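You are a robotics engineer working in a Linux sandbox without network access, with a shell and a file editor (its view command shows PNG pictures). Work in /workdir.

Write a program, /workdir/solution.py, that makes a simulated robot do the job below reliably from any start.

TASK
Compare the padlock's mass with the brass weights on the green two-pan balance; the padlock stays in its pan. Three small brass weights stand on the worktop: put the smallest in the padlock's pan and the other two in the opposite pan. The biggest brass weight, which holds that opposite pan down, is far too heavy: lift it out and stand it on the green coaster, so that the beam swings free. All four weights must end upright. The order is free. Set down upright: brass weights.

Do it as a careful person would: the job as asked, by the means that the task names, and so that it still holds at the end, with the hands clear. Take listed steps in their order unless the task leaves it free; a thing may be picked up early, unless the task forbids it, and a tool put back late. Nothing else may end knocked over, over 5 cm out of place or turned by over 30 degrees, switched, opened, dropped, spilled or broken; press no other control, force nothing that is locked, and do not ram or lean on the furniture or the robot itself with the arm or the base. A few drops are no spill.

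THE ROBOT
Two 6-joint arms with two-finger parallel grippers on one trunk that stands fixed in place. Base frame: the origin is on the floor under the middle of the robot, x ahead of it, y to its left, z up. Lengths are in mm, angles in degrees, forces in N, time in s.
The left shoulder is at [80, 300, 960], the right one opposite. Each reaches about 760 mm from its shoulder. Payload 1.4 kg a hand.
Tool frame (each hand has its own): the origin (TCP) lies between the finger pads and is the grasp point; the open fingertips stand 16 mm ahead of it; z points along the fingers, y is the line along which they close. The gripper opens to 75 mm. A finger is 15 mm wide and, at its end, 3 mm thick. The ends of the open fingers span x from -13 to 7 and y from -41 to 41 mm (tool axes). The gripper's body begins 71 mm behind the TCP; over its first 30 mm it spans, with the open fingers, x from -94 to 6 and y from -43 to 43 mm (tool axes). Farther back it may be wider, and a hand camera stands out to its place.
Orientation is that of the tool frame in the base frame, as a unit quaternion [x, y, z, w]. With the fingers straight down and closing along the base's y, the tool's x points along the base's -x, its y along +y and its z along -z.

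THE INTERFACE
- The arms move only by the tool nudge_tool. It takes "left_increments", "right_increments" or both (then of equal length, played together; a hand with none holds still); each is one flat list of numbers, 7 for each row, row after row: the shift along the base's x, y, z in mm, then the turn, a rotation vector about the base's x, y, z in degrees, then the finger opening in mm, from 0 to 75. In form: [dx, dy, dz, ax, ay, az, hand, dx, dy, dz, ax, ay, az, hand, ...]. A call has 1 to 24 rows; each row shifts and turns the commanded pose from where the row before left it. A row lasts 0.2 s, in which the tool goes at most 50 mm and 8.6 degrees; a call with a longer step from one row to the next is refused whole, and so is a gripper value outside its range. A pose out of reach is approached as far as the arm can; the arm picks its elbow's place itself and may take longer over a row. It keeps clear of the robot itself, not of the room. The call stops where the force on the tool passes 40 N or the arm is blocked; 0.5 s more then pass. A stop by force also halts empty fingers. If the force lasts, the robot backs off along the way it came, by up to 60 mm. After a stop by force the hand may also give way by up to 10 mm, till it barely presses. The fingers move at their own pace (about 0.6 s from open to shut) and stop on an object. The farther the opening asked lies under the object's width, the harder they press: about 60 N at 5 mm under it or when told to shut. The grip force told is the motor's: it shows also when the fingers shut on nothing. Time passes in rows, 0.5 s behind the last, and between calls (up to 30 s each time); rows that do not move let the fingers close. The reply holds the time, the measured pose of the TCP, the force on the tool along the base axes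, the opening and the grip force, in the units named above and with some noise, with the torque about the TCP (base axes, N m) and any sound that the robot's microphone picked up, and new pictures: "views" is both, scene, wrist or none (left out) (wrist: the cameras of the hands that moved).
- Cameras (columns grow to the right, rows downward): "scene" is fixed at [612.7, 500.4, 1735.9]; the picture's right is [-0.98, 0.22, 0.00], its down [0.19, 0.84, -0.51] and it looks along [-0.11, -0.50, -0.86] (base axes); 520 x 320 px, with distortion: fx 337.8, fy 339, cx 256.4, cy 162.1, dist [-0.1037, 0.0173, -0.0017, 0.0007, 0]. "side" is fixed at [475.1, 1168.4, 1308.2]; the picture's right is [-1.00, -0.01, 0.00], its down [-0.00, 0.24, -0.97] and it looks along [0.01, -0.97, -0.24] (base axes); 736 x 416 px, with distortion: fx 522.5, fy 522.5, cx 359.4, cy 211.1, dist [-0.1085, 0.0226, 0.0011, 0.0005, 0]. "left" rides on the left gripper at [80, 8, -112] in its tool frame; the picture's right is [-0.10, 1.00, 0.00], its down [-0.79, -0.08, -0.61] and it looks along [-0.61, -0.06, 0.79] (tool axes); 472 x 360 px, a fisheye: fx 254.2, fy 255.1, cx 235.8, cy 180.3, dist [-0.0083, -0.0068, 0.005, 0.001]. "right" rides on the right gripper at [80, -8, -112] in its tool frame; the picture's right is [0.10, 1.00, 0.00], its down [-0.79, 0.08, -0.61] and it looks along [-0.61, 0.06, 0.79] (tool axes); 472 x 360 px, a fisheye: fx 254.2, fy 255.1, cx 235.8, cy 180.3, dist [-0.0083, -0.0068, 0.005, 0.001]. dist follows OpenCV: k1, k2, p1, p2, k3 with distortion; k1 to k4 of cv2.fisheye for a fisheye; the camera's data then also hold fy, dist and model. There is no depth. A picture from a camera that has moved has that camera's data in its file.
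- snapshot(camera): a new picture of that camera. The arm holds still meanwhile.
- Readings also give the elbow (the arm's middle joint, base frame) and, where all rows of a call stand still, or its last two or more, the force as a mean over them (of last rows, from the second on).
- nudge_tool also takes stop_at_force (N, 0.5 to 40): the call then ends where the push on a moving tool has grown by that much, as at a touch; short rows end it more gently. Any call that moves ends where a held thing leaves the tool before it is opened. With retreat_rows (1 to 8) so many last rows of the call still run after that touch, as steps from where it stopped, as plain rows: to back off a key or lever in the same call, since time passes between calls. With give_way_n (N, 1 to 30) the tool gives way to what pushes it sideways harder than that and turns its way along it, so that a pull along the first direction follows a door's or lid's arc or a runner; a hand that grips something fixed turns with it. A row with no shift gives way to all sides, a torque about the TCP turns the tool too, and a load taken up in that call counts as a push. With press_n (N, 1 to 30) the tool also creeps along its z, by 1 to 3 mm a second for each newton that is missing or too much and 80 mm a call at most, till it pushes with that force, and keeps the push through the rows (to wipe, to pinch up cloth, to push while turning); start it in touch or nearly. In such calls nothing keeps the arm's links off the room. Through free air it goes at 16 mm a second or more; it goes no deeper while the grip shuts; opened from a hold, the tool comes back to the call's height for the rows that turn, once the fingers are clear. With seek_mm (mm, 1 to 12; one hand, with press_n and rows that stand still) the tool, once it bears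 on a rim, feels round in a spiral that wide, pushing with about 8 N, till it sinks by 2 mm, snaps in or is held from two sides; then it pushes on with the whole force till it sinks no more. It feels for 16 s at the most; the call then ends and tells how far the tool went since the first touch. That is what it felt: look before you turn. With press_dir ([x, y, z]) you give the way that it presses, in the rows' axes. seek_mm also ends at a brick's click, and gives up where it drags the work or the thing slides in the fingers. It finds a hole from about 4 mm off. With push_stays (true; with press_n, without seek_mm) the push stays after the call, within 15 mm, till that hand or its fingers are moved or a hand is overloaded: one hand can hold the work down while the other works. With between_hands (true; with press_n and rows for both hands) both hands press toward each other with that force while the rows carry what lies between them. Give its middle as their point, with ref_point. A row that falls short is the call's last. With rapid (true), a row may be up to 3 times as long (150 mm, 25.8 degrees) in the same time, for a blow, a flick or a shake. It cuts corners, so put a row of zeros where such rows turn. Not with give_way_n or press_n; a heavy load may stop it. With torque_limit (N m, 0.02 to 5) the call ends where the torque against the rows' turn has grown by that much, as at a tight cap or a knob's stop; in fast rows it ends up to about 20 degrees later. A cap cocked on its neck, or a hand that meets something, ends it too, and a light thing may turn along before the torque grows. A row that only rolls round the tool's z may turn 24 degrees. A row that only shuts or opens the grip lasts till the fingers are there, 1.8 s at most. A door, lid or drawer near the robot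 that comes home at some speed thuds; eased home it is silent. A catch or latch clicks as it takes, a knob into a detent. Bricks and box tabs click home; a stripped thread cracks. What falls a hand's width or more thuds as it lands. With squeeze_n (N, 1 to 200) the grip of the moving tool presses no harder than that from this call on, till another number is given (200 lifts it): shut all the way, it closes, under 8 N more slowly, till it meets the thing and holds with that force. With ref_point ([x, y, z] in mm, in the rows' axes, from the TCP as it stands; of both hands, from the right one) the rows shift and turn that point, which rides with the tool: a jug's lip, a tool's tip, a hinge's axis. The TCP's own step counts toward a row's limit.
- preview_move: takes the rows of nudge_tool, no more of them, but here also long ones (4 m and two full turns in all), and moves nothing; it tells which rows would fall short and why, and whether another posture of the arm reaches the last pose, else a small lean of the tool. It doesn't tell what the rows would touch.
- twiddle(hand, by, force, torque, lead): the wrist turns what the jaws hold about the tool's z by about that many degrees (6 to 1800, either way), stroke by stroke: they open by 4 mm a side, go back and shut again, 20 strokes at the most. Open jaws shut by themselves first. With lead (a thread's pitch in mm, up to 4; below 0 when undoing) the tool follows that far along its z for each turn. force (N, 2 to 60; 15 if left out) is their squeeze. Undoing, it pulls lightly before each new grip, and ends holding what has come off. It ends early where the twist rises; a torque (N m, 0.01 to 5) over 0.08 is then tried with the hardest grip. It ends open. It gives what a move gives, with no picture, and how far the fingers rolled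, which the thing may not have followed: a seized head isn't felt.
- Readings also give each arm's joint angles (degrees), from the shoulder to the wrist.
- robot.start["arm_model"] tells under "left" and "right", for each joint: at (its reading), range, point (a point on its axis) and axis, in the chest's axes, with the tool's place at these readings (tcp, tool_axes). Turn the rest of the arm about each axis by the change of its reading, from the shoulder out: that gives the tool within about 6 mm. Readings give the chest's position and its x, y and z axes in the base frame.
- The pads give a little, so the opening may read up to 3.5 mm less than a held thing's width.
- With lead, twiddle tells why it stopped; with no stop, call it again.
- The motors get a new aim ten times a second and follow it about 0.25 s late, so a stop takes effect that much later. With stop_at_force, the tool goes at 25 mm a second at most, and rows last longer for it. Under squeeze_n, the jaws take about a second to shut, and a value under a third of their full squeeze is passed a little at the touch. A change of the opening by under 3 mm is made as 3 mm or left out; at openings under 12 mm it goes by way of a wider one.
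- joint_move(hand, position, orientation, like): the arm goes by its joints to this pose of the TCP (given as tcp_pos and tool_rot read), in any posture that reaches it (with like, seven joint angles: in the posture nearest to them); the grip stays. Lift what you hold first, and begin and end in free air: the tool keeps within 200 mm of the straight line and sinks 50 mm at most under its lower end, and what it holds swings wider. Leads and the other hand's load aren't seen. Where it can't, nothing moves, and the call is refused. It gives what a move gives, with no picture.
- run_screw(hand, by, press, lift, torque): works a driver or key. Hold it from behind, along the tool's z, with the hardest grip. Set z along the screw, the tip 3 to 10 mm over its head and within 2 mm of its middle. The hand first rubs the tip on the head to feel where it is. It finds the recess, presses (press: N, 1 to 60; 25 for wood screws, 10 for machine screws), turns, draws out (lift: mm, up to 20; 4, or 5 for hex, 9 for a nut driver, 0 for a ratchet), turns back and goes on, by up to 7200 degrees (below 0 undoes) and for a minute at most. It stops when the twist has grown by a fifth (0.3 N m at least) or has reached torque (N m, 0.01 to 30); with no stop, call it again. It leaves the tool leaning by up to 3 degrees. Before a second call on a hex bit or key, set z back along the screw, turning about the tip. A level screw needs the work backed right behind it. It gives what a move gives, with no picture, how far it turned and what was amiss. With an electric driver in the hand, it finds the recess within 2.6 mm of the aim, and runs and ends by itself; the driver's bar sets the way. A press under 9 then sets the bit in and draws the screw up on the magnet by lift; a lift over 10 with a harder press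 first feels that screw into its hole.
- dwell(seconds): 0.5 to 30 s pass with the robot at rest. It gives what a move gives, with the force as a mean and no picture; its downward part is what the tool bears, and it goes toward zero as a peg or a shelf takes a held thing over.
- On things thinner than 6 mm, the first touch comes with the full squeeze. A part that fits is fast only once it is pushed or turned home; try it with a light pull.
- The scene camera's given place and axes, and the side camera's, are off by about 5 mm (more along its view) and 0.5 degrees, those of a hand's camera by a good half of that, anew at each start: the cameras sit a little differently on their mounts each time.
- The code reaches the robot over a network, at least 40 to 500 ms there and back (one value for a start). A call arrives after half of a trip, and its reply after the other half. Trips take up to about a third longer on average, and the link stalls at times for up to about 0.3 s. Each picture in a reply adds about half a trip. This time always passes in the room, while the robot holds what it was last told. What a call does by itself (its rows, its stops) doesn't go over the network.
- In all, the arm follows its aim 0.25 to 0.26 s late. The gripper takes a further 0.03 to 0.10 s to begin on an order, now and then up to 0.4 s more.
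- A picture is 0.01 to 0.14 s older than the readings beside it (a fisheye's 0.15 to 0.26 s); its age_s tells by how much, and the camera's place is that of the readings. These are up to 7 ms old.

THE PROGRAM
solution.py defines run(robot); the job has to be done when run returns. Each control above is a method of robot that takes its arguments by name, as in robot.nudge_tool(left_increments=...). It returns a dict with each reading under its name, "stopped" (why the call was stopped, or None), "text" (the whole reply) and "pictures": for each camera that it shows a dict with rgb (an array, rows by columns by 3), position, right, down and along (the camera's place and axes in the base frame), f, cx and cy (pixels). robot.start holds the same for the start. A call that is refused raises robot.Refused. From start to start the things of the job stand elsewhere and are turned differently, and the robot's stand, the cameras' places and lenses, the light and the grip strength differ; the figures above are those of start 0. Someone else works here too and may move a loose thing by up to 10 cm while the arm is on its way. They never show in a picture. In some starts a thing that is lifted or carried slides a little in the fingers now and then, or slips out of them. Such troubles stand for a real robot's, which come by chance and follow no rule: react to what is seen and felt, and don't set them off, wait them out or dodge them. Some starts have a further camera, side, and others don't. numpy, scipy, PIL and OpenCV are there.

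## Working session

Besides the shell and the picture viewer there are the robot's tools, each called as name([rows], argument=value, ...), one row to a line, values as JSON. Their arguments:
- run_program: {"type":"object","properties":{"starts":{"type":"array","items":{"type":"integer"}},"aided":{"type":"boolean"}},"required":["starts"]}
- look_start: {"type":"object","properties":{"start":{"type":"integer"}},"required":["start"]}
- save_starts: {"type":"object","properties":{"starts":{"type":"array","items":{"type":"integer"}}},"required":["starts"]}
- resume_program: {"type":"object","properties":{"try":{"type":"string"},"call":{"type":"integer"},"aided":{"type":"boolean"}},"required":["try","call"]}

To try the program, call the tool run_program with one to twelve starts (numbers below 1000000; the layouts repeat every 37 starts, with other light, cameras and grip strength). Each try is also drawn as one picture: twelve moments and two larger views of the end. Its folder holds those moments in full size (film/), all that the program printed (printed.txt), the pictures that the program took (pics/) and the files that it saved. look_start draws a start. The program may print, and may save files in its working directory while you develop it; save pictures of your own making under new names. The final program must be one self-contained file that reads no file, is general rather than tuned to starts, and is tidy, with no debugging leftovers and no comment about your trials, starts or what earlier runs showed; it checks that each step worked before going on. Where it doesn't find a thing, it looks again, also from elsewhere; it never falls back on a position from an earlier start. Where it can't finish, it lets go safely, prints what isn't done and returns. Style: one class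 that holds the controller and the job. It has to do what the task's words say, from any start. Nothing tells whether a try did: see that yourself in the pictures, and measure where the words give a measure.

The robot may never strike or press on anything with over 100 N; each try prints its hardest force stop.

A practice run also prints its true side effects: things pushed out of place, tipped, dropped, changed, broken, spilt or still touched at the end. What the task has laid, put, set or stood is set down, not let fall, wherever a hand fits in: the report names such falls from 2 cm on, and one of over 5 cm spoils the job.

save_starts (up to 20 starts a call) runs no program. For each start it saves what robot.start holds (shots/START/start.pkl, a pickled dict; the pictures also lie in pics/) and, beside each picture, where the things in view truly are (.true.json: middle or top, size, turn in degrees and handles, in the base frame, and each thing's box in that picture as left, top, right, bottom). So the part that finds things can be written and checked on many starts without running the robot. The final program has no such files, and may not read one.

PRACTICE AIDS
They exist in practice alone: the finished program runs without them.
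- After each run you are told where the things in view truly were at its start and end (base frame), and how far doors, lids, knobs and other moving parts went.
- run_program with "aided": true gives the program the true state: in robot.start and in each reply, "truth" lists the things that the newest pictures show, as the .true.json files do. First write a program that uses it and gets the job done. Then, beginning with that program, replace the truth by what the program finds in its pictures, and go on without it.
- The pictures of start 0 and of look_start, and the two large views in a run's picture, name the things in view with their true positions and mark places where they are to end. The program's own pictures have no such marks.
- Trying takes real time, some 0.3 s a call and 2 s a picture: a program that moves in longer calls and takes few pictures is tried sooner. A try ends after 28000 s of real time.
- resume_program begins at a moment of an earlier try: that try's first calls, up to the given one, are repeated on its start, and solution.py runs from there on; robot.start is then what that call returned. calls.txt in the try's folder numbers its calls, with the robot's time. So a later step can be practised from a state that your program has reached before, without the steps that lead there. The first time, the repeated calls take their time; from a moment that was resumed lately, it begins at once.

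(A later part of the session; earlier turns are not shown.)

```bash
cd /workdir && sed -n 1,520p src.py
```

```text
"""Compare the padlock with the brass weights on the two-pan balance.

Lengths are in mm.  Things are found by fitting their outlines to the edges in a picture.
The hands are not quite where they are read, so each hand picture is first registered on
the balance, which corrects that hand's pose; all poses below are corrected ones.
"""
from itertools import product
from types import SimpleNamespace as Record

import cv2
import numpy as np
from scipy.spatial import ConvexHull, KDTree
from scipy.spatial.transform import Rotation

UP = np.array([0., 0., 1.])
WORKTOP, FRONT_EDGE = 900., 485.
DIAMETERS = {500: 45., 20: 15.4, 100: 26.3, 50: 20.9}  # by grams, in the order of the work
PAN_RADIUS, PAN_FLOOR, PAN_DEPTH = 68.6, 45., 12.2
PAN_ARM, PAN_LEVEL, PAN_TRAVEL = 99., 996., 16.  # reach of the beam, mid height, half swing
COASTER_RADIUS, COASTER_HEIGHT = 55., 5.
PANS = {"left pan": 1, "right pan": -1}
JOINTS = [0, 1, 3, 4, 5, 6]
PLAY = np.radians([.15, .55, .35, .28, .22, .25])  # by how much a joint trails its aim
FINE_PLAY = np.radians([.1, .55, .3, .2, .15, 0])
STIFFNESS = np.array([80, 80, 80, 10, 10, 10]) * 1e3  # of the joints, in N mm a radian
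RAMP = (80., 38., 14., 0.)  # heights of the stops on the way down to a grip
LOOKOUTS = [[(480, 160, 1110, 50, -15), (465, 180, 1070, 30, -10)],  # x, y, z, tilt, azimuth (left hand)
            [(520, 60, 1120, 50, -5), (470, 40, 1050, 30, -20)],
            [(540, 300, 1110, 50, -35), (500, 330, 1040, 35, -15)]]
RESTS = [(0, 0), (180, 0), *product((90, 126), range(0, 360, 10))]  # a weight's lean and its knob's bearing
ASIDES = (0, -12, 12, -25, 25, -40, 40, -48, 48, -57, 57, -70, 70)  # of the fingers, from the line to the shoulder
TILT_RANGE = (16, 84)  # of the fingers, at the front of the worktop
LOAD_LANE, FREE_LANE = (550, 550), (0, 517)  # ranges of x in which a hand passes in front of the balance
GRIP_GAP, RELEASE_GAP = 22., 14.  # by how much the fingers open beyond a weight
FINGER = [(15.7, 2, -6.5), (-4, 6.1, -20.3), (-35, 18.5, -42), (-71, 25, -80)]  # z, thickness, x of its back
FINGER_BOUNDS = [(15.7, 2, -9), (-4, 6.1, -29), (-31, 17, -56), (-44, 21, -87), (-71, 25, -96)]
FIXED = np.zeros(6)


def unit(v):
    return v / (np.linalg.norm(v, axis=-1, keepdims=True) + 1e-12)


def turn(vector):
    return cv2.Rodrigues(np.asarray(vector, float))[0]


def turn_vector(matrix):
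    return Rotation.from_matrix(matrix).as_rotvec()


def heading(degrees):
    return turn(np.radians(degrees) * UP)[:, 0]


def tool_axes(tilt, azimuth):
    """Fingers raised by tilt from straight down, pointing along azimuth, closing level."""
    return turn(np.radians(azimuth) * UP) @ turn([0, -np.radians(tilt), 0]) @ np.diag([-1., 1, -1])


def lathe(*rings, count=48):
    a = np.linspace(0, 2 * np.pi, count, endpoint=False)
    return np.vstack([np.c_[r * np.cos(a), r * np.sin(a), np.full(count, z)] for r, z in rings])


def grid(*axes):
    return np.array(list(product(*axes)), float)


def ball(radius):
    angles = np.linspace(-np.pi / 2, np.pi / 2, 7)
    return lathe(*zip(radius * np.cos(angles), radius * np.sin(angles)), count=12)


def rounded_box(half_x, half_y, height, radius):
    corners = grid((radius - half_x, half_x - radius), (radius - half_y, half_y - radius),
                   (radius, height - radius))
    points = (corners[:, None] + ball(radius)).reshape(-1, 3)
    return points[ConvexHull(points).vertices]


def moved(pieces, position, axes=np.eye(3)):
    """A solid is a list of convex pieces, each given by its corners."""
    return [piece @ axes.T + position for piece in pieces]


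def weight_solid(d):
    return [lathe((d / 2, 0), (d / 2, .76 * d)),
            lathe((.168 * d, .7 * d), (.168 * d, .93 * d)),
            lathe((.168 * d, .915 * d), (.298 * d, 1.025 * d), (.225 * d, 1.155 * d))]


def finger_solid(width, profile=FINGER):
    """Both fingers in the tool frame, from the tips backward."""
    cuts = [np.array([(5.5, 0, z), (5.5, thick, z), (back, 0, z), (back, max(2, thick / 2.5), z)])
            for z, thick, back in profile]
    return [(np.vstack(pair) + [0, width / 2, 0]) * [1, side, 1]
            for pair in zip(cuts, cuts[1:]) for side in (-1, 1)]


HAND_BODY = lathe((50, -71), (50, -170), count=16) * [1, .92, 1] + [-44, 0, 0]
PAN_RIM = lathe((PAN_RADIUS, PAN_DEPTH), count=90)
PAN = np.vstack([PAN_RIM, lathe((48.5, -3.6), count=90)])
BALANCE_BASE = rounded_box(43.7, 140, 26.7, 6)
PADLOCK = [rounded_box(20, 17, 15, 2) + [0, -14, 0],
           lathe((15, 4.5), (15, 10.5), count=24) * [1, 1.1, 1] + [0, 14.5, 0]]


class Weighing:
    """The controller and the job.  A step that fails raises RuntimeError and is tried anew."""

    def __init__(self, robot):
        self.robot = robot
        self.reading = robot.start
        self.balance = self.coaster = self.padlock = None
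        self.anchored = False
        self.weights = [Record(grams=grams, size=size, on=None, place=None, lean=0, bearing=0, goal=None,
                               aloft=grams == 500, fell=False, turns=0, tried=[])
                        for grams, size in DIAMETERS.items()]
        self.hands = [self.new_hand(name, side) for name, side in (("left", 1), ("right", -1))]

    # ------------------------------------------------------------------ pictures

    def new_hand(self, name, side):
        """Set up a hand; the sight of its own fingertips tells where its camera sits."""
        hand = Record(name=name, side=side, shift=np.zeros(3), skew=np.eye(3), lag=np.zeros(6),
                      burden=0., opening=75., held=None, hold=None, way_out=None,
                      parked=False, registered=False, surveyed=False)
        picture = self.reading["pictures"][name]
        tcp, axes = self.pose(hand)
        hand.command = tcp
        camera = self.new_view(picture)
        hand.eye, hand.eye_axes = (camera.origin - tcp) @ axes, axes.T @ camera.axes
        tips = moved(finger_solid(self.reading[name + "_width"])[:4], tcp, axes)
        dark = np.clip((95 - cv2.GaussianBlur(camera.rgb.max(2), (0, 0), .6)) / 25, 0, 1)
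        depths = np.outer(range(-12, 13, 3), unit(tcp - camera.origin))
        shifts = (self.across(camera, tcp, 9, .75)[:, None] + depths).reshape(-1, 3)
        start, _ = self.search(camera, [tips], dark, shifts)
        found = self.fit(camera, lambda x: [moved(tips, start + x)], FIXED, [4, 4, 4], dark, loose=0)
        if found.good > .3:
            hand.eye = hand.eye - (start + found.x) @ axes
        return hand

    def new_view(self, picture, hand=None):
        """A white-balanced picture with its colour maps and its camera's pose."""
        rgb = picture["rgb"].astype(np.float32)
        greys = cv2.GaussianBlur(rgb, (0, 0), 1.5).reshape(-1, 3)
        greys = greys[(greys[:, 1] > np.percentile(greys[:, 1], 45)) & (greys.max(1) < 245)]
        rgb = rgb / np.median(greys / greys[:, 1:2], axis=0) * (130 / np.median(greys[:, 1]))
        r, g, b = cv2.GaussianBlur(rgb, (0, 0), .6).transpose(2, 0, 1)
        hue = (g - b) / np.maximum(r - b, 1)
        brass = (np.clip(((r - b) / (r + b + 25) - .15) / .2, 0, 1)
                 * np.clip((hue - .2) / .15, 0, 1) * np.clip((1.3 - hue) / .2, 0, 1))
        green = np.clip(((g - r) / (g + r + 20) - .02) / .04, 0, 1) * (g > .95 * b)
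        u, _, vt = np.linalg.svd(np.array([picture["right"], picture["down"], picture["along"]]).T)
        view = Record(rgb=rgb, brass=brass, green=green, free=np.ones_like(brass), hand=hand,
                      focal=np.array([picture["f"], picture.get("fy", picture["f"])]),
                      centre=np.array([picture["cx"], picture["cy"]]),
                      dist=np.array(picture.get("dist", np.zeros(5)), float),
                      fisheye=picture.get("model") == "fisheye",
                      origin=np.array(picture["position"], float), axes=u @ vt,
                      eye=np.zeros(3), eye_axes=np.eye(3))
        if hand:
            view.origin, view.axes = self.pose(hand)
            view.eye, view.eye_axes = hand.eye, hand.eye_axes
            own = finger_solid(self.reading[hand.name + "_width"]) + [HAND_BODY] + self.load(hand)
            view.free = 1 - self.cover(view, moved(own, view.origin, view.axes))
        return view

    @staticmethod
    def viewpoint(view):
        return view.origin + view.axes @ view.eye

    @staticmethod
    def project(view, points, error=FIXED):
        """Pixels of points, with the camera's carrier shifted and turned by error."""
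        local = (points - view.origin - error[:3]) @ view.axes @ turn(error[3:])
        q, k = (local - view.eye) @ view.eye_axes, view.dist
        if view.fisheye:
            angle = np.minimum(np.arctan2(np.linalg.norm(q[..., :2], axis=-1), q[..., 2]), 1.6)
            radius = angle * np.polyval([*k[::-1], 1], angle ** 2)
            return unit(q[..., :2]) * radius[..., None] * view.focal + view.centre
        xy = q[..., :2] / q[..., 2:]
        r2 = (xy ** 2).sum(-1, keepdims=True)
        xy = xy * (np.polyval([k[4], k[1], k[0], 1], r2) + 2 * xy @ k[[3, 2], None]) + r2 * k[[3, 2]]
        return xy * view.focal + view.centre

    @staticmethod
    def rays(view, pixels):
        lens = cv2.fisheye if view.fisheye else cv2
        flat = (np.array(pixels, float).reshape(-1, 1, 2) - view.centre) / view.focal
        flat = lens.undistortPoints(flat, np.eye(3), view.dist)[:, 0]
        return unit(np.c_[flat, np.ones(len(flat))]) @ (view.axes @ view.eye_axes).T

    def on_plane(self, view, pixels, height):
        eye, rays = self.viewpoint(view), self.rays(view, pixels)
        return eye + rays * (height - eye[2]) / np.minimum(rays[:, 2:], -1e-3)

    def across(self, view, point, radius, step):
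        """A grid of shifts square to the line of sight to point."""
        sight = unit(point - self.viewpoint(view))
        side = unit(np.cross(sight, (view.axes @ view.eye_axes)[:, 1]))
        steps = np.arange(-radius, radius + step / 2, step)
        return grid(steps, steps) @ [side, np.cross(sight, side)]

    def cover(self, view, solid, margin=2):
        """The part of the picture that a solid takes up."""
        mask = np.zeros_like(view.brass)
        for piece in solid:
            hull = cv2.convexHull(self.project(view, piece).round().astype(np.int32))
            cv2.fillConvexPoly(mask, hull, 1)
        return cv2.dilate(mask, np.ones((2 * margin + 1,) * 2))

    @staticmethod
    def masked(view, mask):
        return Record(**{**vars(view), "free": view.free * mask})

    @staticmethod
    def blobs(mask, least):
        """The pixels of each patch of a mask, largest first."""
        count, labels, stats, _ = cv2.connectedComponentsWithStats(mask.astype(np.uint8))
        order = sorted(range(1, count), key=lambda k: -stats[k, 4])
        return [np.argwhere(labels == k)[:, ::-1].astype(float) for k in order if stats[k, 4] >= least]

    @staticmethod
    def sample(image, pixels):
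        maps = pixels.reshape(len(pixels), -1, 2).astype(np.float32)
        values = cv2.remap(image, maps, None, cv2.INTER_LINEAR, borderValue=0)
        return values.reshape(pixels.shape[:-1] + image.shape[2:])

    def outline(self, view, solids, step=1.5):
        """Marks along the solids' outlines, each as two corners and a share between them."""
        marks, first = [], 0
        for solid in solids:
            corners = np.vstack(solid) - self.viewpoint(view)
            sight = unit(corners.mean(0))
            side = unit(np.cross(sight, (view.axes @ view.eye_axes)[:, 1]))
            flat = corners @ np.c_[side, np.cross(sight, side)] / (corners @ sight)[:, None]
            flat = (flat * view.focal[0]).astype(np.float32)
            bounds = np.cumsum([0] + [len(piece) for piece in solid])
            hulls = [a + cv2.convexHull(flat[a:b], returnPoints=False).ravel()
                     for a, b in zip(bounds, bounds[1:])]
            for hull in hulls:
                ahead = np.roll(hull, -1)
                lengths = np.linalg.norm(flat[ahead] - flat[hull], axis=1)
                along = np.arange(step / 2, min(lengths.sum(), 3000), step)
                edge = np.minimum(np.searchsorted(np.cumsum(lengths), along), len(hull) - 1)
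                share = 1 - (np.cumsum(lengths)[edge] - along) / lengths[edge]
                a, b = hull[edge], ahead[edge]
                spots = flat[a] + (flat[b] - flat[a]) * share[:, None]
                shown = np.ones(len(spots), bool)
                for other in hulls:
                    if other is not hull:
                        normals = unit(flat[np.roll(other, -1)] - flat[other])[:, ::-1] * [1, -1]
                        shown &= (spots @ normals.T - (flat[other] * normals).sum(1)).max(1) > 1
                marks.append(np.c_[a + first, b + first, share][shown])
            first += len(corners)
        return np.vstack(marks)

    def trace(self, view, solids, marks, error=FIXED):
        """Points, pixels and outward picture normals of an outline's marks."""
        corners = np.vstack([piece for solid in solids for piece in solid])
        a, b = corners[marks[:, 0].astype(int)], corners[marks[:, 1].astype(int)]
        points = a + (b - a) * marks[:, 2:]
        pixels = self.project(view, points, error)
        tangents = unit(self.project(view, points + .1 * unit(b - a), error) - pixels)
        return points, pixels, tangents[:, ::-1] * [1, -1]

    def edges(self, view, pixels, normals, reach, colour, loose):
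        """Offset and trust of the best edge within reach along each normal.

        Edges where colour ends are preferred; loose is the worth of the others.
        """
        steps = np.arange(-reach - 2, reach + 2.01, .25)
        lines = pixels[:, None] + normals[:, None] * steps[:, None]
        aside = .8 * (normals[:, ::-1] * [-1, 1])[:, None]
        rgb = sum(self.sample(view.rgb, lines + k * aside) for k in (-1, 0, 1)) / 3
        rgb = cv2.GaussianBlur(rgb, (9, 1), 2)
        contrast = np.linalg.norm(rgb[:, 5:-11] - rgb[:, 11:-5], axis=2)
        inside = self.sample(colour, lines)
        ending = np.clip(inside[:, 1:-15] - inside[:, 15:-1], loose, 1)
        steps = steps[8:-8]
        peak = np.zeros(contrast.shape, bool)
        peak[:, 1:-1] = (contrast[:, 1:-1] >= contrast[:, :-2]) & (contrast[:, 1:-1] > contrast[:, 2:])
        score = np.minimum(contrast, 60) ** .5 * ending * peak * np.exp(-.5 * (steps / reach / 1.5) ** 2)
        row, best = np.arange(len(pixels)), np.clip(score.argmax(1), 1, len(steps) - 2)
        a, b, c = (contrast[row, best + k] for k in (-1, 0, 1))
        offset = steps[best] + .25 * np.clip(.5 * (a - c) / np.minimum(a - 2 * b + c, -1e-6), -1, 1)
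        trust = np.clip((ending[row, best] - .15) / .4, 0, 1) * np.clip(b / 25, 0, 1) * peak[row, best]
        return offset, trust * self.sample(view.free, lines).min(1)

    def search(self, view, solids, colour, shifts, loose=0.):
        """The shift of the solids at which their outlines are best seen, and its score."""
        points, _, normals = self.trace(view, solids, self.outline(view, solids, 2.))
        every = slice(None, None, 1 + len(points) // 250)
        pixels = self.project(view, points[every, None] + shifts)
        inner, outer = pixels - 1.3 * normals[every, None], pixels + 1.3 * normals[every, None]
        contrast = np.linalg.norm(self.sample(view.rgb, inner) - self.sample(view.rgb, outer), axis=2)
        ending = np.clip(self.sample(colour, inner) - self.sample(colour, outer), loose, 1)
        score = (np.minimum(contrast / 30, 1) * ending * self.sample(view.free, outer)).mean(0)
        return shifts[score.argmax()], score.max()

    def fit(self, view, model, slack, spread, colour, reaches=(5, 3, 2, 1.5), loose=.3):
        """Fit the solids model(x) to the picture's edges.

        slack and spread are the expected sizes of the camera's pose error and of x.
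        """
        scale = np.r_[slack, spread].astype(float)
        state = np.zeros(len(scale))
        for reach in reaches:
            x = state * scale
            solids = model(x[6:])
            marks = self.outline(view, solids)
            _, pixels, normals = self.trace(view, solids, marks, x[:6])
            offset, trust = self.edges(view, pixels, normals, reach, colour, loose if reach <= 3 else 0)
            slopes = np.array([((self.trace(view, model(y[6:]), marks, y[:6])[1] - pixels)
                                * normals).sum(1) for y in x + np.diag(scale) / 1e3]).T * 1e3
            change = np.zeros(len(scale))
            for k in range(8):
                worth = trust / (1 + ((offset - slopes @ change) / max(.4, reach * .7 ** k / 2)) ** 2) ** 2
                change = np.linalg.solve(slopes.T @ (slopes * worth[:, None]) + np.eye(len(scale)),
                                         slopes.T @ (worth * offset) - state)
            state = state + change
        shown = self.sample(view.free, pixels)
        agreed = (trust * (abs(offset - slopes @ change) < .8)).sum()
        return Record(error=(state * scale)[:6], x=(state * scale)[6:], shown=shown.mean(),
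                      good=agreed / max(shown.sum(), .4 * len(shown), 1))

    @staticmethod
    def correct(view, error):
        """Take a fitted pose error over into a view and its hand."""
        view.origin, view.axes = view.origin + error[:3], view.axes @ turn(error[3:])
        if view.hand:
            view.hand.shift = view.hand.shift + error[:3]
            view.hand.skew = view.hand.skew @ turn(error[3:])

    # ------------------------------------------------------------------ finding things

    def pan(self, name, balance=None):
        """The middle of a pan's floor.  A balance is x, y, its yaw and the left pan's rise."""
        x, y, yaw, swing = self.balance if balance is None else balance
        return np.array([x, y, PAN_LEVEL]) + PANS[name] * (turn(yaw * UP) @ [0, PAN_ARM, swing])

    def level(self, support):
        if support in PANS:
            return self.pan(support)[2]
        return WORKTOP + COASTER_HEIGHT * (support == "coaster")

    def foot(self, thing):
        return np.r_[thing.place[:2], self.level(thing.on)]

    @staticmethod
    def lies(weight):
        return weight.lean > 0 and weight.on not in (None, "hand")

    def frame(self, weight):
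        """The middle of a weight's base and its axes; one that leans has its knob toward its bearing."""
        axes = turn(np.radians(weight.bearing) * UP) @ turn([0, np.radians(weight.lean), 0])
        lowest = (np.vstack(weight_solid(weight.size)) @ axes[2]).min()
        return self.foot(weight) - .38 * weight.size * axes[:, 2] * [1, 1, 0] - lowest * UP, axes

    def solid(self, weight, **changes):
        weight = Record(**{**vars(weight), **changes})
        return moved(weight_solid(weight.size), *self.frame(weight))

    def balance_solids(self, balance):
        """The base, the pans and, as outlines of their own, the pans' rims."""
        base = moved([BALANCE_BASE], np.r_[balance[:2], WORKTOP], turn(balance[2] * UP))
        return [base] + [[piece + self.pan(name, balance)] for name in PANS for piece in (PAN, PAN_RIM)]

    def find_balance(self, view):
        """The pans are two large brass patches above the worktop; their widths tell their distances."""
        eye, middles = self.viewpoint(view), []
        for blob in self.blobs(view.brass * view.free > .5, 200):
            rays = self.rays(view, cv2.convexHull(blob.astype(np.float32)))
            spans = np.linalg.norm(rays[:, None] - rays, axis=2)
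            a, b = np.unravel_index(spans.argmax(), spans.shape)
            middle = eye + unit(rays[a] + rays[b]) * 2 * PAN_RADIUS / spans.max()
            if abs(middle[2] - PAN_LEVEL) < 130 and middle[0] > FRONT_EDGE:
                middles.append(middle)
        if len(middles) < 2:
            return
        slack, best = [0, 0, 12, .05, .05, .05] if view.hand else [0, 0, 5, .005, .005, .005], .36
        colour = np.maximum(view.brass, view.green)
        for swing in (PAN_TRAVEL, -PAN_TRAVEL):
            ends = np.array(sorted(middles[:2], key=lambda p: -p[1]))
            if view.hand:
                ends = eye + (ends - eye) * 2 * PAN_ARM / np.linalg.norm(ends[0] - ends[1])
            else:
                heights = PAN_LEVEL + PAN_DEPTH + np.array([[swing], [-swing]])
                ends = eye + (ends - eye) * (heights - eye[2]) / (ends[:, 2:] - eye[2])
            beam = ends[0] - ends[1]
            guess = np.r_[ends.mean(0)[:2], np.arctan2(-beam[0], beam[1]), swing]
            shift, _ = self.search(view, self.balance_solids(guess), colour, self.across(view, ends[0], 45, 3))
            found = self.fit(view, lambda x: [moved(solid, shift) for solid in self.balance_solids(guess + x)],
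                             slack, [25, 25, .15, 1], colour, (16, 14, 12, 10, 7, 5, 3, 2, 1.5))
            if found.good > best:
                best, self.balance, self.anchored = found.good, guess + found.x, False
                self.balance[:2] = self.balance[:2] + shift[:2] if view.hand else guess[:2]
                if np.cos(self.balance[2]) < 0:  # the pans were taken for each other
                    self.balance[2:] = self.balance[2] % (2 * np.pi) - np.pi, -self.balance[3]

    def register(self, view, swinging):
        """Correct the hand's pose by the balance; if that may have swung, measure the beam too."""
        hand, colour = view.hand, np.maximum(view.brass, view.green)
        stages = [(0, 3, .005), (36, 3, .005), (24, 5, .02)] if hand.registered else [(36, 11, .06)]
        swings = [self.balance[3]] + [-PAN_TRAVEL, -8, 0, 8, PAN_TRAVEL] * swinging
        best = None
        for radius, *slack in stages:  # how far to search, and the pose error to allow in mm and radians
            shifts = self.across(view, np.r_[self.balance[:2], PAN_LEVEL], radius, 2)
            for swing in swings:
                guess = np.r_[self.balance[:3], swing]
                shift, _ = self.search(view, self.balance_solids(guess), colour, shifts)
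                found = self.fit(
                    view, lambda x: [moved(s, shift) for s in self.balance_solids(guess + [0, 0, 0, x[0]])],
                    np.repeat(slack, 3), [5 * swinging], colour, (12, 9, 6, 4, 3, 2, 1.5)[0 if radius else 2:])
                if best is None or found.good > best[0] + .02:
                    best = found.good, found.error - np.r_[shift, 0, 0, 0], swing + found.x[0]
            if best[0] > (.42 if radius else .33):
                self.correct(view, best[1])
                self.balance[3] = np.clip(best[2], -PAN_TRAVEL, PAN_TRAVEL)
                hand.registered = True
                return True
        return False

    def glance(self, hand):
        """A picture from a hand at rest."""
        self.send(hand, [np.zeros(6)], views="wrist")
        return self.new_view(self.reading["pictures"][hand.name], hand)

    def look(self, hand, swinging=False):
        """A picture from a hand that is high enough to see the balance, registered on that."""
        view = self.glance(hand)
        if self.balance is None:
            self.find_balance(view)
        view.registered = self.balance is not None and self.register(view, swinging)
        if view.registered and not self.anchored:  # the first hand to see it is taken to be where it is read
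            self.anchored = True
            self.balance[:2] -= hand.shift[:2]
            self.correct(view, np.r_[-hand.shift[:2], 0, 0, 0, 0])
        return view

    def scan_worktop(self, view):
        """Note the weights on the worktop, told apart by their size, and the coaster."""
        pans = [PAN + self.pan(name) for name in PANS]
        others = [piece for weight in self.weights if weight.on in PANS or self.lies(weight)
                  for piece in self.solid(weight, size=weight.size + 6)]
        view = self.masked(view, 1 - self.cover(view, pans + others))
        self.find_coaster(view)
        sightings = {}
        for blob in self.blobs(view.brass * view.free > .5, 15)[:12]:
            for weight, good, state in self.explain(view, blob):
                if good > sightings.get(weight.grams, [.6])[0]:
                    sightings[weight.grams] = good, weight, state
        for good, weight, state in sightings.values():
            rivals = [other for other in self.weights if other.grams not in sightings
                      and other.on == state["on"] and np.linalg.norm(other.place - state["place"]) < 14]
            if weight.on in (None, "worktop", "coaster") and (good > .8 or not rivals):
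                for other in rivals:
                    other.on = None
                vars(weight).update(state)

    def explain(self, view, blob):
        """The weight, if any, that best explains a brass patch, with how well and in what state."""
        middle = self.on_plane(view, blob.mean(0), WORKTOP + 10)[0]
        size = np.sqrt(len(blob)) * np.linalg.norm(middle - self.viewpoint(view)) / view.focal[0]
        middle = self.on_plane(view, blob.mean(0), WORKTOP + .47 * size)[0]
        local = (middle - np.r_[self.balance[:2], 0]) @ turn(self.balance[2] * UP)
        if not (9 < size < 60 and FRONT_EDGE - 20 < middle[0] < 820) or (abs(local[:2]) < [44, 140]).all():
            return []
        on_coaster = self.coaster is not None and np.linalg.norm(middle[:2] - self.coaster) < COASTER_RADIUS
        support = "coaster" if on_coaster else "worktop"
        foot = np.r_[middle[:2], self.level(support)]
        found = self.fit(view, lambda x: [moved(weight_solid(size + x[2]), foot + [*x[:2], 0])],
                         FIXED, [15, 15, size / 4], view.brass, (4, 3, 2, 1.5, 1.5))
        weight = min(self.weights, key=lambda w: abs(np.log(abs(size + found.x[2]) / w.size)))
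        options, good = [], found.good * found.shown
        if abs((size + found.x[2]) / weight.size - 1) < .11:
            options.append((weight, good, dict(on=support, place=foot[:2] + found.x[:2], lean=0)))
        for weight in self.weights:
            if weight.goal and weight.on is None and good < .85 and .7 < size / weight.size < 1.3:
                likeness, state = self.fit_rest([(view, blob)], weight, support)
                options.append((weight, likeness - .1, state))
        return sorted(options, key=lambda option: option[1])[-1:]

    def fit_rest(self, sights, weight, support):
        """The way of resting that best gives a weight its patch in each view, and how well."""
        best = -np.inf, None
        for lean, bearing in RESTS:
            state, scores = dict(on=support, lean=lean, bearing=bearing, fell=True), []
            height = np.vstack(self.solid(weight, place=np.zeros(2), **state)[:1]).mean(0)[2]
            for view, blob in sights:
                state["place"] = self.on_plane(view, blob.mean(0), height)[0, :2]
                scores.append(self.likeness(view, self.solid(weight, **state), blob))
            if np.mean(scores) > best[0]:
                best = np.mean(scores), state
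        return best

    def likeness(self, view, solid, blob):
        """How well a solid's silhouette matches a brass patch, given the patch's middle and area."""
        pieces = [self.project(view, piece) for piece in solid]
        middle, zoom = pieces[0].mean(0), 44 / np.ptp(np.vstack(pieces), axis=0).max()
        canvas = np.zeros((80, 80), np.uint8)
        for piece in pieces:
            cv2.fillConvexPoly(canvas, cv2.convexHull(((piece - middle) * zoom + 40).round().astype(np.int32)), 1)
        inside = np.argwhere(canvas)[:, ::-1]
        scale = np.sqrt(len(blob) / len(inside))
        spots = (np.indices(canvas.shape).T - inside.mean(0)) * scale + blob.mean(0)
        wrong = (self.sample(view.brass, spots) > .5) != canvas
        return 1 - wrong.sum() / len(inside) - max(0, abs(np.log(scale * zoom)) - .12)

    def patch_near(self, view, point, size):
        """The view with its brass patch of about this size that is nearest to point, if there is one."""
        scale, options = view.focal[0] / np.linalg.norm(point - self.viewpoint(view)), []
        for blob in self.blobs(view.brass * view.free > .5, .4 * (size * scale) ** 2):
            miss = np.linalg.norm(blob.mean(0) - self.project(view, point)) / scale
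            if miss < 45 and len(blob) < 2 * (size * scale) ** 2:
                options.append((miss, blob))
        return [(view, blob) for _, blob in sorted(options, key=lambda option: option[0])[:1]]
```

run_program(starts=[300])

```text
start 300: the program ran to its end; ended at 284 s after 142 calls; force stops 0; side effects: none; picture: runs/036_start300/film.png
truly, at the start (base frame, mm): 20 g brass weight middle [574.0, 41.0, 909.0], turned 130.0 degrees; left balance pan top [680.0, 99.0, 1012.0], turned -90.0 degrees; 100 g brass weight middle [650.0, -225.0, 915.0], turned 110.0 degrees; right balance pan top [680.0, -99.0, 980.0], turned -90.0 degrees; 50 g brass weight middle [529.0, -162.0, 912.0], turned -167.0 degrees; 500 g brass weight middle [700.0, -99.0, 1006.0], turned 0.0 degrees; green coaster middle [533.0, 260.0, 902.0], turned -1.0 degrees; dishwasher start button middle [508.0, -212.0, 783.0], slid to -0.0 (shut 0.0, open 2.0); dishwasher power button middle [508.0, 126.0, 783.0], slid to -0.0 (shut 0.0, open 2.0); dishwasher program dial middle [499.0, 67.0, 789.0], turned to 0.0 degrees (shut 0.0, open 240.0); black patterned coffee saucer middle [713.0, 310.0, 908.0], turned 0.0 degrees; black patterned coffee cup middle [720.0, 313.0, 931.0], turned 19.0 degrees; right balance pan middle [680.0, -99.0, 982.0], turned to -9.0 degrees (shut -12.0, open 12.0); left balance pan middle [680.0, 99.0, 1013.0], turned to -9.0 degrees (shut -12.0, open 12.0); padlock middle [695.0, 96.0, 1019.0], turned 0.0 degrees; two-pan balance middle [680.0, 0.0, 967.0], turned -90.0 degrees
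truly, at the end (base frame, mm): 20 g brass weight middle [658.0, 106.0, 1005.0], turned 152.0 degrees; left balance pan top [680.0, 100.0, 996.0], turned -90.0 degrees; 100 g brass weight middle [691.0, -120.0, 1011.0], turned 106.0 degrees; right balance pan top [680.0, -100.0, 996.0], turned -90.0 degrees; 50 g brass weight middle [655.0, -104.0, 1008.0], turned -164.0 degrees; 500 g brass weight middle [537.0, 267.0, 931.0], turned 47.0 degrees; green coaster middle [533.0, 260.0, 902.0], turned -1.0 degrees; dishwasher start button middle [508.0, -212.0, 783.0], slid to -0.0 (shut 0.0, open 2.0); black patterned coffee cup middle [720.0, 313.0, 931.0], turned 19.0 degrees; black patterned coffee saucer middle [713.0, 310.0, 908.0], turned 0.0 degrees; dishwasher power button middle [508.0, 126.0, 783.0], slid to -0.0 (shut 0.0, open 2.0); right balance pan middle [680.0, -100.0, 997.0], turned to -0.1 degrees (shut -12.0, open 12.0); left balance pan middle [680.0, 100.0, 997.0], turned to -0.1 degrees (shut -12.0, open 12.0); dishwasher program dial middle [499.0, 67.0, 789.0], turned to 0.0 degrees (shut 0.0, open 240.0); padlock middle [695.0, 98.0, 1004.0], turned 0.0 degrees; water glass middle [730.0, 590.0, 963.0], turned 25.0 degrees
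truly, parts that move: dishwasher start button slides from 0 (shut) to 2 (open) mm: -0 at the start, -0 to -0 on the way, -0 at the end; dishwasher power button slides from 0 (shut) to 2 (open) mm: -0 at the start, -0 to -0 on the way, -0 at the end; dishwasher program dial turns from 0 (shut) to 240 (open) degrees: 0 at the start, 0 to 0 on the way, 0 at the end; right balance pan turns from -12 (shut) to 12 (open) degrees: -9 at the start, -9 to -9 on the way, -9 at the end; left balance pan turns from -12 (shut) to 12 (open) degrees: -9 at the start, -9 to -9 on the way, -9 at the end; balance beam turns from -9 (shut) to 9 (open) degrees: 9 at the start, -9 to 9 on the way, 0.1 at the end; coffee machine button slides from 0 (shut) to 3 (open) mm: -0 at the start, -0 to -0 on the way, -0 at the end; right balance pan turns from -12 (shut) to 12 (open) degrees: 9 at the start, 9 to 9 on the way, 9 at the end
```

```bash
cd /workdir && sed -n 520,930p src.py
```

```text
    def find_coaster(self, view):
        base = self.cover(view, self.balance_solids(self.balance)[0])
        for blob in self.blobs(view.green * view.free * (1 - base) > .5, 250)[:3]:
            points = self.on_plane(view, blob[::3], self.level("coaster"))
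            middle, radius = cv2.minEnclosingCircle(points[:, :2].astype(np.float32))
            if not .7 < radius / COASTER_RADIUS < 1.4:
                continue
            disc = lathe((COASTER_RADIUS, 0), (COASTER_RADIUS, COASTER_HEIGHT)) + [*middle, WORKTOP]
            found = self.fit(view, lambda x: [[disc + x]], FIXED, [20, 20, 3], view.green, (10, 7, 4, 3, 2))
            if found.good > .45:
                self.coaster = middle + found.x[:2]
                return True
        return False

    def find_in_pan(self, view, weight, name):
        """Search the free part of a pan's floor for a standing weight."""
        middle, room = self.pan(name), PAN_FLOOR + 6 - weight.size / 2
        steps = np.arange(-room, room, 1.5)
        shifts = grid(steps, steps, [0])
        taken = self.obstacles(weight)
        taken = taken[(taken[:, 2] > middle[2] + 1) & (taken[:, 2] < middle[2] + PAN_DEPTH)]
        gaps = KDTree(taken[:, :2]).query((middle + shifts)[:, :2])[0]
        shifts = shifts[(np.linalg.norm(shifts, axis=1) < room) & (gaps > weight.size / 2 - 4)]
        if not len(shifts):
            return False
        shift, _ = self.search(view, [moved(weight_solid(weight.size), middle)], view.brass, shifts, loose=.7)
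        found = self.fit(view, lambda x: [moved(weight_solid(weight.size), middle + shift + x)],
                         FIXED, [4, 4, 1], view.brass, (3, 2, 1.5), loose=.6)
        if found.good < .62 - weight.size / 220:
            return False
        vars(weight).update(on=name, place=(middle + shift + found.x)[:2], lean=0, fell=False)
        return True

    def find_padlock(self, view, name):
        """Search inside a pan's rim for the padlock, lying flat and turned any way."""
        inside = cv2.erode(self.cover(view, [PAN_RIM + self.pan(name)]), np.ones((9, 9)))
        view = self.masked(view, inside)
        steps = np.arange(-28, 28.1, 2)
        tries = [(*self.search(view, [moved(PADLOCK, self.pan(name), turn(yaw * UP))], view.brass,
                               grid(steps, steps, [0]), loose=1), yaw)
                 for yaw in np.radians(range(0, 360, 10))]
        shift, score, yaw = max(tries, key=lambda t: t[1])
        if score > .55:
            self.padlock = Record(on=name, place=(self.pan(name) + shift)[:2], yaw=yaw)

    def brassiness(self, view, solid):
        """By how much more a solid's part of the picture is brass than its surroundings."""
        inside = self.cover(view, solid, 0) * view.free
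        around = (self.cover(view, solid, 5) - self.cover(view, solid, 1)) * view.free
        return (view.brass * (inside / (inside.sum() + 1) - around / (around.sum() + 1))).sum()

    def track(self, view, weight, slack=8.):
        """Measure a weight near its noted place: whether it stands there, or None if that is hidden.

        The known height of its support tells the hand's height, which may be off by slack.
        """
        eye, foot, loose, enough = self.viewpoint(view), self.foot(weight), .3, .45
        solid = self.solid(weight)
        if weight.on in PANS:
            middle, loose, enough = self.pan(weight.on), .6, .33
            wall = self.cover(view, [PAN + middle])
            if eye[2] > middle[2] + PAN_DEPTH:
                wall = wall * (1 - self.cover(view, [PAN_RIM + middle], margin=0))
                wall = wall * self.cover(view, [PAN[PAN @ (foot - eye) < 0] + middle])
            view = self.masked(view, 1 - wall)
        for other in self.weights:
            if other.on == weight.on and np.linalg.norm(self.foot(other) - eye) < np.linalg.norm(foot - eye):
                view = self.masked(view, 1 - self.cover(view, self.solid(other)))
        pixels = self.trace(view, [solid], self.outline(view, [solid]))[1]
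        if eye[2] < WORKTOP + 4 or self.sample(view.free, pixels).mean() < .4:
            return None
        shift, _ = self.search(view, [solid], view.brass, self.across(view, foot, 9, .75), loose)
        found = self.fit(view, lambda x: [moved(solid, shift + x)], FIXED, [6, 6, 6], view.brass,
                         (3, 3, 2, 1.5), loose)
        shift = shift + found.x
        good = max(found.good, self.brassiness(view, moved(solid, shift)) - .25)
        if good < enough or abs(shift[2]) > slack or np.linalg.norm(shift) > slack + 10:
            return False
        self.correct(view, np.r_[-shift[2] * UP, 0, 0, 0])
        weight.place = weight.place + shift[:2]
        return True

    def measure_hold(self, view):
        """Measure how the held weight sits between the fingers."""
        hand = view.hand
        foot, axes = hand.hold
        solid = weight_solid(hand.held.size)
        own = Record(**{**vars(view), "free": np.ones_like(view.free)})

        def model(x, shift):
            return [moved(moved(solid, foot + x[:3], turn([0, x[3], 0]) @ axes), view.origin + shift, view.axes)]

        steps = np.arange(-12, 12.1, .5)
        shifts = np.outer(steps, view.axes @ axes[:, 2])
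        shift, _ = self.search(own, model(np.zeros(4), 0), view.brass, shifts, .4)
        found = self.fit(own, lambda x: model(x, shift), FIXED, [3, 1, 3, .06], view.brass, (4, 3, 2, 1.5), .5)
        if found.good > .4:
            hand.hold = foot + found.x[:3] + shift @ view.axes, turn([0, found.x[3], 0]) @ axes

    # ------------------------------------------------------------------ the arms

    def read_pose(self, hand):
        return (np.array(self.reading[hand.name + "_tcp_pos"], float),
                Rotation.from_quat(self.reading[hand.name + "_tool_rot"]).as_matrix())

    def pose(self, hand):
        tcp, axes = self.read_pose(hand)
        return tcp + hand.shift, axes @ hand.skew

    def forward(self, hand, angles):
        """The tool's pose as read at these joint angles, and its Jacobian (turns at 200 mm)."""
        arm = self.robot.start["arm_model"][hand.name]
        axes, origin = np.eye(3), np.array(self.robot.start["chest position"], float)
        points, directions = [], []
        for joint, angle in zip(JOINTS, angles):
            point, axis = np.array(arm["point"][joint]), np.array(arm["axis"][joint])
            points.append(axes @ point + origin)
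            directions.append(axes @ axis)
            swing = turn(axis * (angle - np.radians(arm["at"][joint])))
            origin, axes = origin + axes @ (point - swing @ point), axes @ swing
        tcp, directions = axes @ arm["tcp"] + origin, np.array(directions)
        jacobian = np.c_[np.cross(directions, tcp - points), 200 * directions].T
        return tcp, axes @ np.array(arm["tool_axes"]).T, jacobian

    def inverse(self, hand, tcp, axes, angles):
        """Joint angles near the given ones at which this pose is read, or None."""
        for _ in range(16):
            now, now_axes, jacobian = self.forward(hand, angles)
            error = np.r_[tcp - now, 200 * turn_vector(axes @ now_axes.T)]
            if np.linalg.norm(error) < .03:
                return angles
            step = np.linalg.solve(jacobian.T @ jacobian + 4 * np.eye(6), jacobian.T @ error)
            angles = angles + step * min(1, .5 / abs(step).max())
        return None

    def angles(self, hand):
        read = np.radians(self.reading[hand.name + "_joint angles"])[JOINTS]
        exact = self.inverse(hand, *self.read_pose(hand), read)
        return read if exact is None else exact

    def reaches(self, hand, tcp, axes):
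        """Whether the arm reaches a pose with some stretch and joint range to spare."""
        arm = self.robot.start["arm_model"][hand.name]
        low, high = np.radians(arm["range"])[JOINTS].T
        tcp = tcp - hand.shift + 8 * unit(tcp - self.shoulder(hand))
        angles = self.inverse(hand, tcp, axes @ hand.skew.T, np.radians(arm["at"])[JOINTS])
        return angles is not None and bool(((angles > low + .06) & (angles < high - .06)).all())

    def shoulder(self, hand):
        start = self.robot.start
        return np.add(start["chest position"], start["arm_model"][hand.name]["point"][0])

    def radial(self, hand, point):
        return np.degrees(np.arctan2(*(point - self.shoulder(hand))[1::-1]))

    def send(self, hand, steps, **options):
        """Play rows of shifts and turns (radians); make sure that nothing was hit or lost.

        An arm that sags under the big weight may be called blocked; glide deals with that.
        """
        rows = [float(v) for step in steps for v in (*step[:3], *np.degrees(step[3:]), hand.opening)]
        self.reading = self.robot.nudge_tool(**{hand.name + "_increments": rows}, **options)
        weight, stopped = hand.held, self.reading["stopped"] or ""
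        hand.command = hand.command + np.sum(steps, axis=0)[:3]
        if stopped:  # the command isn't known again until the hand has travelled freely
            hand.command = np.full(3, np.nan)
        if weight and ("left the tool" in stopped or self.reading[hand.name + "_width"] < weight.size / 4):
            hand.held, hand.burden = None, 0.
            vars(weight).update(on=None, place=self.pose(hand)[0][:2], fell=True)
            raise RuntimeError(f"the {weight.grams} g weight slipped out")
        sagging = "blocked" in stopped and weight and weight.grams == 500
        if stopped and not sagging and "left the tool" not in stopped:
            raise RuntimeError(f"the {hand.name} arm was {stopped}")

    def eases_off(self, hand):
        """An empty hand far behind its command presses on something: ease that, and say so."""
        strain = hand.command - self.read_pose(hand)[0]
        pressing = not hand.held and np.linalg.norm(strain) > 19
        if pressing:
            excess = strain - 9 * unit(strain)
            self.send(hand, [np.r_[-excess / 3, 0, 0, 0]] * 3 + [np.zeros(6)])
        return pressing

    def set_fingers(self, hand, opening):
        hand.opening = float(opening)
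        self.send(hand, np.zeros((2, 6)))

    def aim(self, hand, angles, lag, burden):
        """The pose to command for these joint angles, with burden newtons hanging on the tool."""
        sag = self.forward(hand, angles)[2][2] * burden / STIFFNESS
        return self.forward(hand, angles + lag + sag)[:2]

    def glide(self, hand, route, speed, bearing=True, lead=4.):
        """Eased straight moves through the poses of a route, in one call.

        Each joint's aim leads by its play and its sag.  The first leg takes up or gives off the load.
        """
        burden = hand.held.grams * .00981 if hand.held and bearing else 0.
        poses = [self.read_pose(hand)] * 2 + [(tcp - hand.shift, axes @ hand.skew.T) for tcp, axes in route]
        legs = [(*a, b[0] - a[0], turn_vector(b[1] @ a[1].T)) for a, b in zip(poses, poses[1:])]
        counts = np.array([1.5 * max(np.linalg.norm(shift) / speed, np.linalg.norm(swing) / .1, .01)
                           for _, _, shift, swing in legs])
        counts[0] = 1.2 * abs(burden - hand.burden)
        counts = np.ceil(counts * min(1, (23 - len(legs)) / max(counts.sum(), 1))).astype(int)
        first = angles = self.angles(hand)
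        lag, steps, borne = hand.lag, [], hand.burden
        aim = self.aim(hand, angles, lag, borne)
        for (start, start_axes, shift, swing), count in zip(legs, counts):
            for share in (1 - np.cos(np.linspace(0, np.pi, count + 1)[1:])) / 2:
                ahead = self.inverse(hand, start + share * shift, turn(share * swing) @ start_axes, angles)
                if ahead is None:
                    raise RuntimeError(f"a pose is out of the {hand.name} arm's reach")
                lag, angles = np.clip(lag + lead * (ahead - angles), -PLAY, PLAY), ahead
                before, aim = aim, self.aim(hand, angles, lag, borne + share * (burden - borne))
                steps.append(np.r_[aim[0] - before[0], turn_vector(aim[1] @ before[1].T)])
            borne = burden
        hand.parked, hand.lag, hand.burden = False, lag, burden
        self.send(hand, steps + [np.zeros(6)] * 2)
        if self.reading["stopped"]:  # the command has lost its lead: the arm sinks, or a support takes the load
            self.send(hand, np.zeros((4, 6)))
            give = (self.forward(hand, angles)[2][2] ** 2 / STIFFNESS).sum()
            hand.burden = np.clip((poses[-1][0] - self.read_pose(hand)[0])[2] / give, 0, burden)
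            return False
        got = self.angles(hand)
        rest = np.clip(lag + angles - got, -PLAY, PLAY)
        dragged = (abs(got - first) > np.radians(.15)) & ((got - first) * lag > 0)
        hand.lag = np.where(dragged, np.sign(lag) * np.maximum(abs(lag), abs(rest)), rest)
        return True

    def move(self, hand, tcp, axes, speed=25.):
        """Go straight to a pose, at speed mm a row at the most."""
        for tolerance, lead in ((7, 4), (11, .7), (15, .7)):
            halted = not self.glide(hand, [(tcp, axes)], speed, lead=lead)
            if halted or np.linalg.norm(self.pose(hand)[0] - tcp) < tolerance:
                return
            if self.eases_off(hand):
                break
        raise RuntimeError(f"the {hand.name} hand doesn't get where it is sent")

    def trim(self, hand, tcp, tolerance):
        """Take out a small position error, mostly by the wrist and by joints that need not reverse.

        Returns False if something is in the way.
        """
        for _ in range(4):
            error = tcp - self.pose(hand)[0]
            if np.linalg.norm(error) < tolerance:
                break
            error = error * min(1, 6 / np.linalg.norm(error))
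            full = self.forward(hand, self.angles(hand))[2]
            jacobian, ease = full[:3], np.array([1, .36, .36, 4, 4, 0])
            change = ease * (jacobian.T @ np.linalg.solve(jacobian * ease @ jacobian.T, error))
            ease = ease * np.where(change * hand.lag < 0, .25, 1)
            change = ease * (jacobian.T @ np.linalg.solve(jacobian * ease @ jacobian.T + 100 * np.eye(3), error))
            lag = np.clip(hand.lag, -FINE_PLAY, FINE_PLAY)
            hand.lag = np.clip(lag + change, -FINE_PLAY, FINE_PLAY)
            step = full @ (change + hand.lag - lag) / [2, 2, 2, 400, 400, 400]
            self.send(hand, [step, step, np.zeros(6)])
            if self.eases_off(hand):
                return False
        return True

    # ------------------------------------------------------------------ planning

    @staticmethod
    def load(hand):
        return moved(weight_solid(hand.held.size), *hand.hold) if hand.held else []

    def obstacles(self, without=None):
        """Points on everything near the work, but for one weight."""
        if self.balance is None:
            return np.zeros((1, 3))
        frame = np.vstack([grid(np.linspace(-44, 44, 9), np.linspace(-140, 140, 25), [27]),
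                           grid([-20, 20], [-8, 8], [40, 55, 70]),
                           grid([0, 20], np.linspace(-24, 24, 7), np.linspace(75, 135, 7))])
        clouds = moved([frame], np.r_[self.balance[:2], WORKTOP], turn(self.balance[2] * UP))
        pan = lathe((PAN_RADIUS, PAN_DEPTH), (58, 4), (PAN_FLOOR, -6), count=60)
        clouds += [pan + self.pan(name) for name in PANS]
        if self.padlock:
            box = grid(np.linspace(-20, 20, 8), np.linspace(-31, 31, 11), [2, 8, 15])
            clouds += moved([box], self.foot(self.padlock), turn(self.padlock.yaw * UP))
        for weight in self.weights:
            if weight is not without and weight.on not in (None, "hand"):
                rings = np.array([(.5, .1), (.5, .45), (.5, .76), (.3, 1.03), (.2, 1.16)]) * weight.size
                clouds += moved([lathe(*rings, count=14)], *self.frame(weight))
        return np.vstack(clouds)

    @staticmethod
    def envelope(hand, width, load=()):
        """The faces of a hand's convex pieces and the corners of its camera, in the tool frame."""
        camera = ball(16) + [85, 8 * hand.side, -118]
        stalk = grid([0, 85], [-5, 5], [-124, -114]) + [0, 6 * hand.side, 0]
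        fingers = finger_solid(width, FINGER_BOUNDS)
        pieces = fingers + [HAND_BODY, camera, stalk] + [piece[::4] for piece in load]
        faces = [np.unique(ConvexHull(piece).equations.round(3), axis=0) for piece in pieces]
        return Record(faces=np.vstack(faces), firsts=np.cumsum([0] + [len(f) for f in faces[:-1]]), camera=camera)

    @staticmethod
    def clearance(envelope, obstacles, poses, too_little=-np.inf):
        """The least room that a hand has in these poses; below zero it collides."""
        room = 40.
        for tcp, axes in poses:
            if room < too_little:
                break
            local = (obstacles - tcp) @ axes
            local = local[(abs(local - [0, 0, -70]) < [135, 100, 140]).all(1)]
            if len(local):
                beyond = local @ envelope.faces[:, :3].T + envelope.faces[:, 3]
                room = min(room, np.maximum.reduceat(beyond, envelope.firsts, axis=1).min())
            camera = envelope.camera @ axes.T + tcp
            room = min(room, np.maximum(camera[:, 2] - WORKTOP + 6, FRONT_EDGE - 14 - camera[:, 0]).min())
        return room

    def grip_pose(self, weight, foot, stance, height=0.):
        """The pose with the fingertips' lowest corner low on a weight's body, or height up the ramp."""
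        axes, ahead = tool_axes(stance.tilt, stance.azimuth), heading(stance.azimuth)
        beyond = .25 * (weight.size - 13) - max(0, 40 - stance.tilt) / 6
        above = (.3 + stance.higher + weight.lean / 700) * weight.size - 2
        corner = foot + above * UP + beyond * ahead
        return corner - axes @ [5.5, 0, 15.7] + self.ramp(stance, height), axes

    def screened(self, weight, foot, azimuth):
        """Whether another weight hides foot from a hand that comes along azimuth."""
        others = [other for other in self.weights if other is not weight and other.on == "worktop"]
        offsets = [(self.foot(other) - foot) @ turn(np.radians(azimuth) * UP) for other in others]
        return any(-150 < ahead < 0 and abs(aside) < 18 and up == 0 for ahead, aside, up in offsets)

    def stances(self, hand, weight, foot, tilts, gap, rise=0., higher=0.):
        """For each tilt, the best way to hold a weight at foot, with its merit: mainly the room."""
        obstacles, best = self.obstacles(weight), {}
        empty = self.envelope(hand, weight.size + gap)
        radial = self.radial(hand, foot)
        for tilt in tilts:
            tcp, axes = self.grip_pose(weight, foot, Record(tilt=tilt, azimuth=radial, slope=0, higher=higher))
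            if not self.reaches(hand, tcp + rise * UP, axes):
                continue
            body = moved(weight_solid(weight.size)[:1], (foot + 6 * UP - tcp) @ axes, axes.T)
            loaded, to_beat = self.envelope(hand, weight.size, body), -10
            for aside, slope in product(ASIDES, (.5, 1.2)):
                stance = Record(tilt=tilt, azimuth=radial + aside, slope=slope, higher=higher)
                cost = abs(aside) / 18 + slope / 2 + 5 * higher + 3 * self.screened(weight, foot, stance.azimuth)
                if self.lies(weight) and weight.lean < 180:
                    cost += (abs((stance.azimuth - weight.bearing + 90) % 180 - 90) / 9) ** 2
                if 12 - cost <= to_beat:
                    continue
                ramp = [self.grip_pose(weight, foot, stance, height) for height in (0, 10, 22, 38, 58, 80)]
                room = self.clearance(empty, obstacles, ramp, to_beat + cost)
                if room - cost <= to_beat:
                    continue
                stance.merit = min(room, 12, self.clearance(loaded, obstacles, ramp[1:4])) - cost
                tcp, axes = ramp[0]
                way_out = rise * UP + self.ramp(stance, RAMP[1 if rise else 0], foot)
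                extremes = [ramp[-1][0], tcp + max(rise, 15) * UP, tcp + way_out]
                if stance.merit > to_beat and all(self.reaches(hand, point, axes) for point in extremes):
                    best[tilt], to_beat = stance, stance.merit
        return best

    def spots(self, hand, weight, support):
        """Places to stand a weight on a support, each with a cost."""
        if support == "coaster":
            return [(0, np.r_[self.coaster, self.level(support)])]
        if support == "worktop":  # where both hands reach; to be righted, where this one reaches best
            places = grid([FRONT_EDGE + 47, FRONT_EDGE + 77], range(-325, 326, 25), [WORKTOP])
            costs = ((places[:, 1] - 270 * hand.side * (weight.lean > 0)) / 90) ** 2
            others = [other.place for other in self.weights if other.on == "worktop"]
            others += [self.coaster + [0, aside] for aside in (-30, 30)]
            costs += [max(0, 11 - np.linalg.norm(others - place[:2], axis=1).min() / 10) for place in places]
            return [(costs[k], places[k]) for k in np.argsort(costs)[:3]]
        radius = min(27, PAN_FLOOR - 8 - weight.size / 2)
        leave_room = sum(w.goal == support for w in self.undone()) > 1
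        bearings = (75, 285, 100, 260) if leave_room else (180, 215, 145, 250, 110, 290, 70)
        facing = -15 * PANS[support]
        return [(k / 4, self.pan(support) + radius * heading(facing + bearing * PANS[support]))
                for k, bearing in enumerate(bearings)]

    def plan_grip(self, hand, weight, tilts):
        """For each tilt, the best grip; where room or reach is short, a standing weight is taken higher up."""
        best = {}
        for higher in (0, .2, .4):
            grips = self.stances(hand, weight, self.foot(weight), tilts, GRIP_GAP, self.rise(weight), higher)
            best.update({tilt: grip for tilt, grip in grips.items()
                         if tilt not in best or grip.merit > best[tilt].merit})
            if weight.lean or any(grip.merit > 3 for grip in best.values()):
                break
        return best

    def plan_setting(self, hand, weight, support, tilts):
        """For each tilt, the best stance and spot at which a hand can stand a weight on a support."""
        best = {}
        for cost, foot in self.spots(hand, weight, support):
            open_tilts = [tilt for tilt in tilts if tilt not in best or best[tilt].merit < 9 - cost]
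            for tilt, stance in self.stances(hand, weight, foot, open_tilts, RELEASE_GAP).items():
                stance.merit, stance.place, stance.on = stance.merit - cost, foot[:2], support
                if tilt not in best or stance.merit > best[tilt].merit:
                    best[tilt] = stance
        return best

    def plan(self, weight):
        """The hand, grip and support for a weight's next trip, by way of the worktop if need be."""
        tilts, options = [40, 44, 48, *range(52, 60, 2), *range(60, 81, 4)], []
        for hand in self.hands:
            grips = self.plan_grip(hand, weight, tilts)
            for support, detour in ((weight.goal, 0), ("worktop", 7)):
                if not grips or any(option[0] > 10 - detour for option in options):
                    continue
                if support == "worktop" and hand.side * self.goal_side(weight) > 0:
                    continue
                settings = self.plan_setting(hand, weight, support, tilts)
                for grip, setting in product(grips.values(), settings.values()):
                    lean = abs(setting.tilt - grip.tilt)
```

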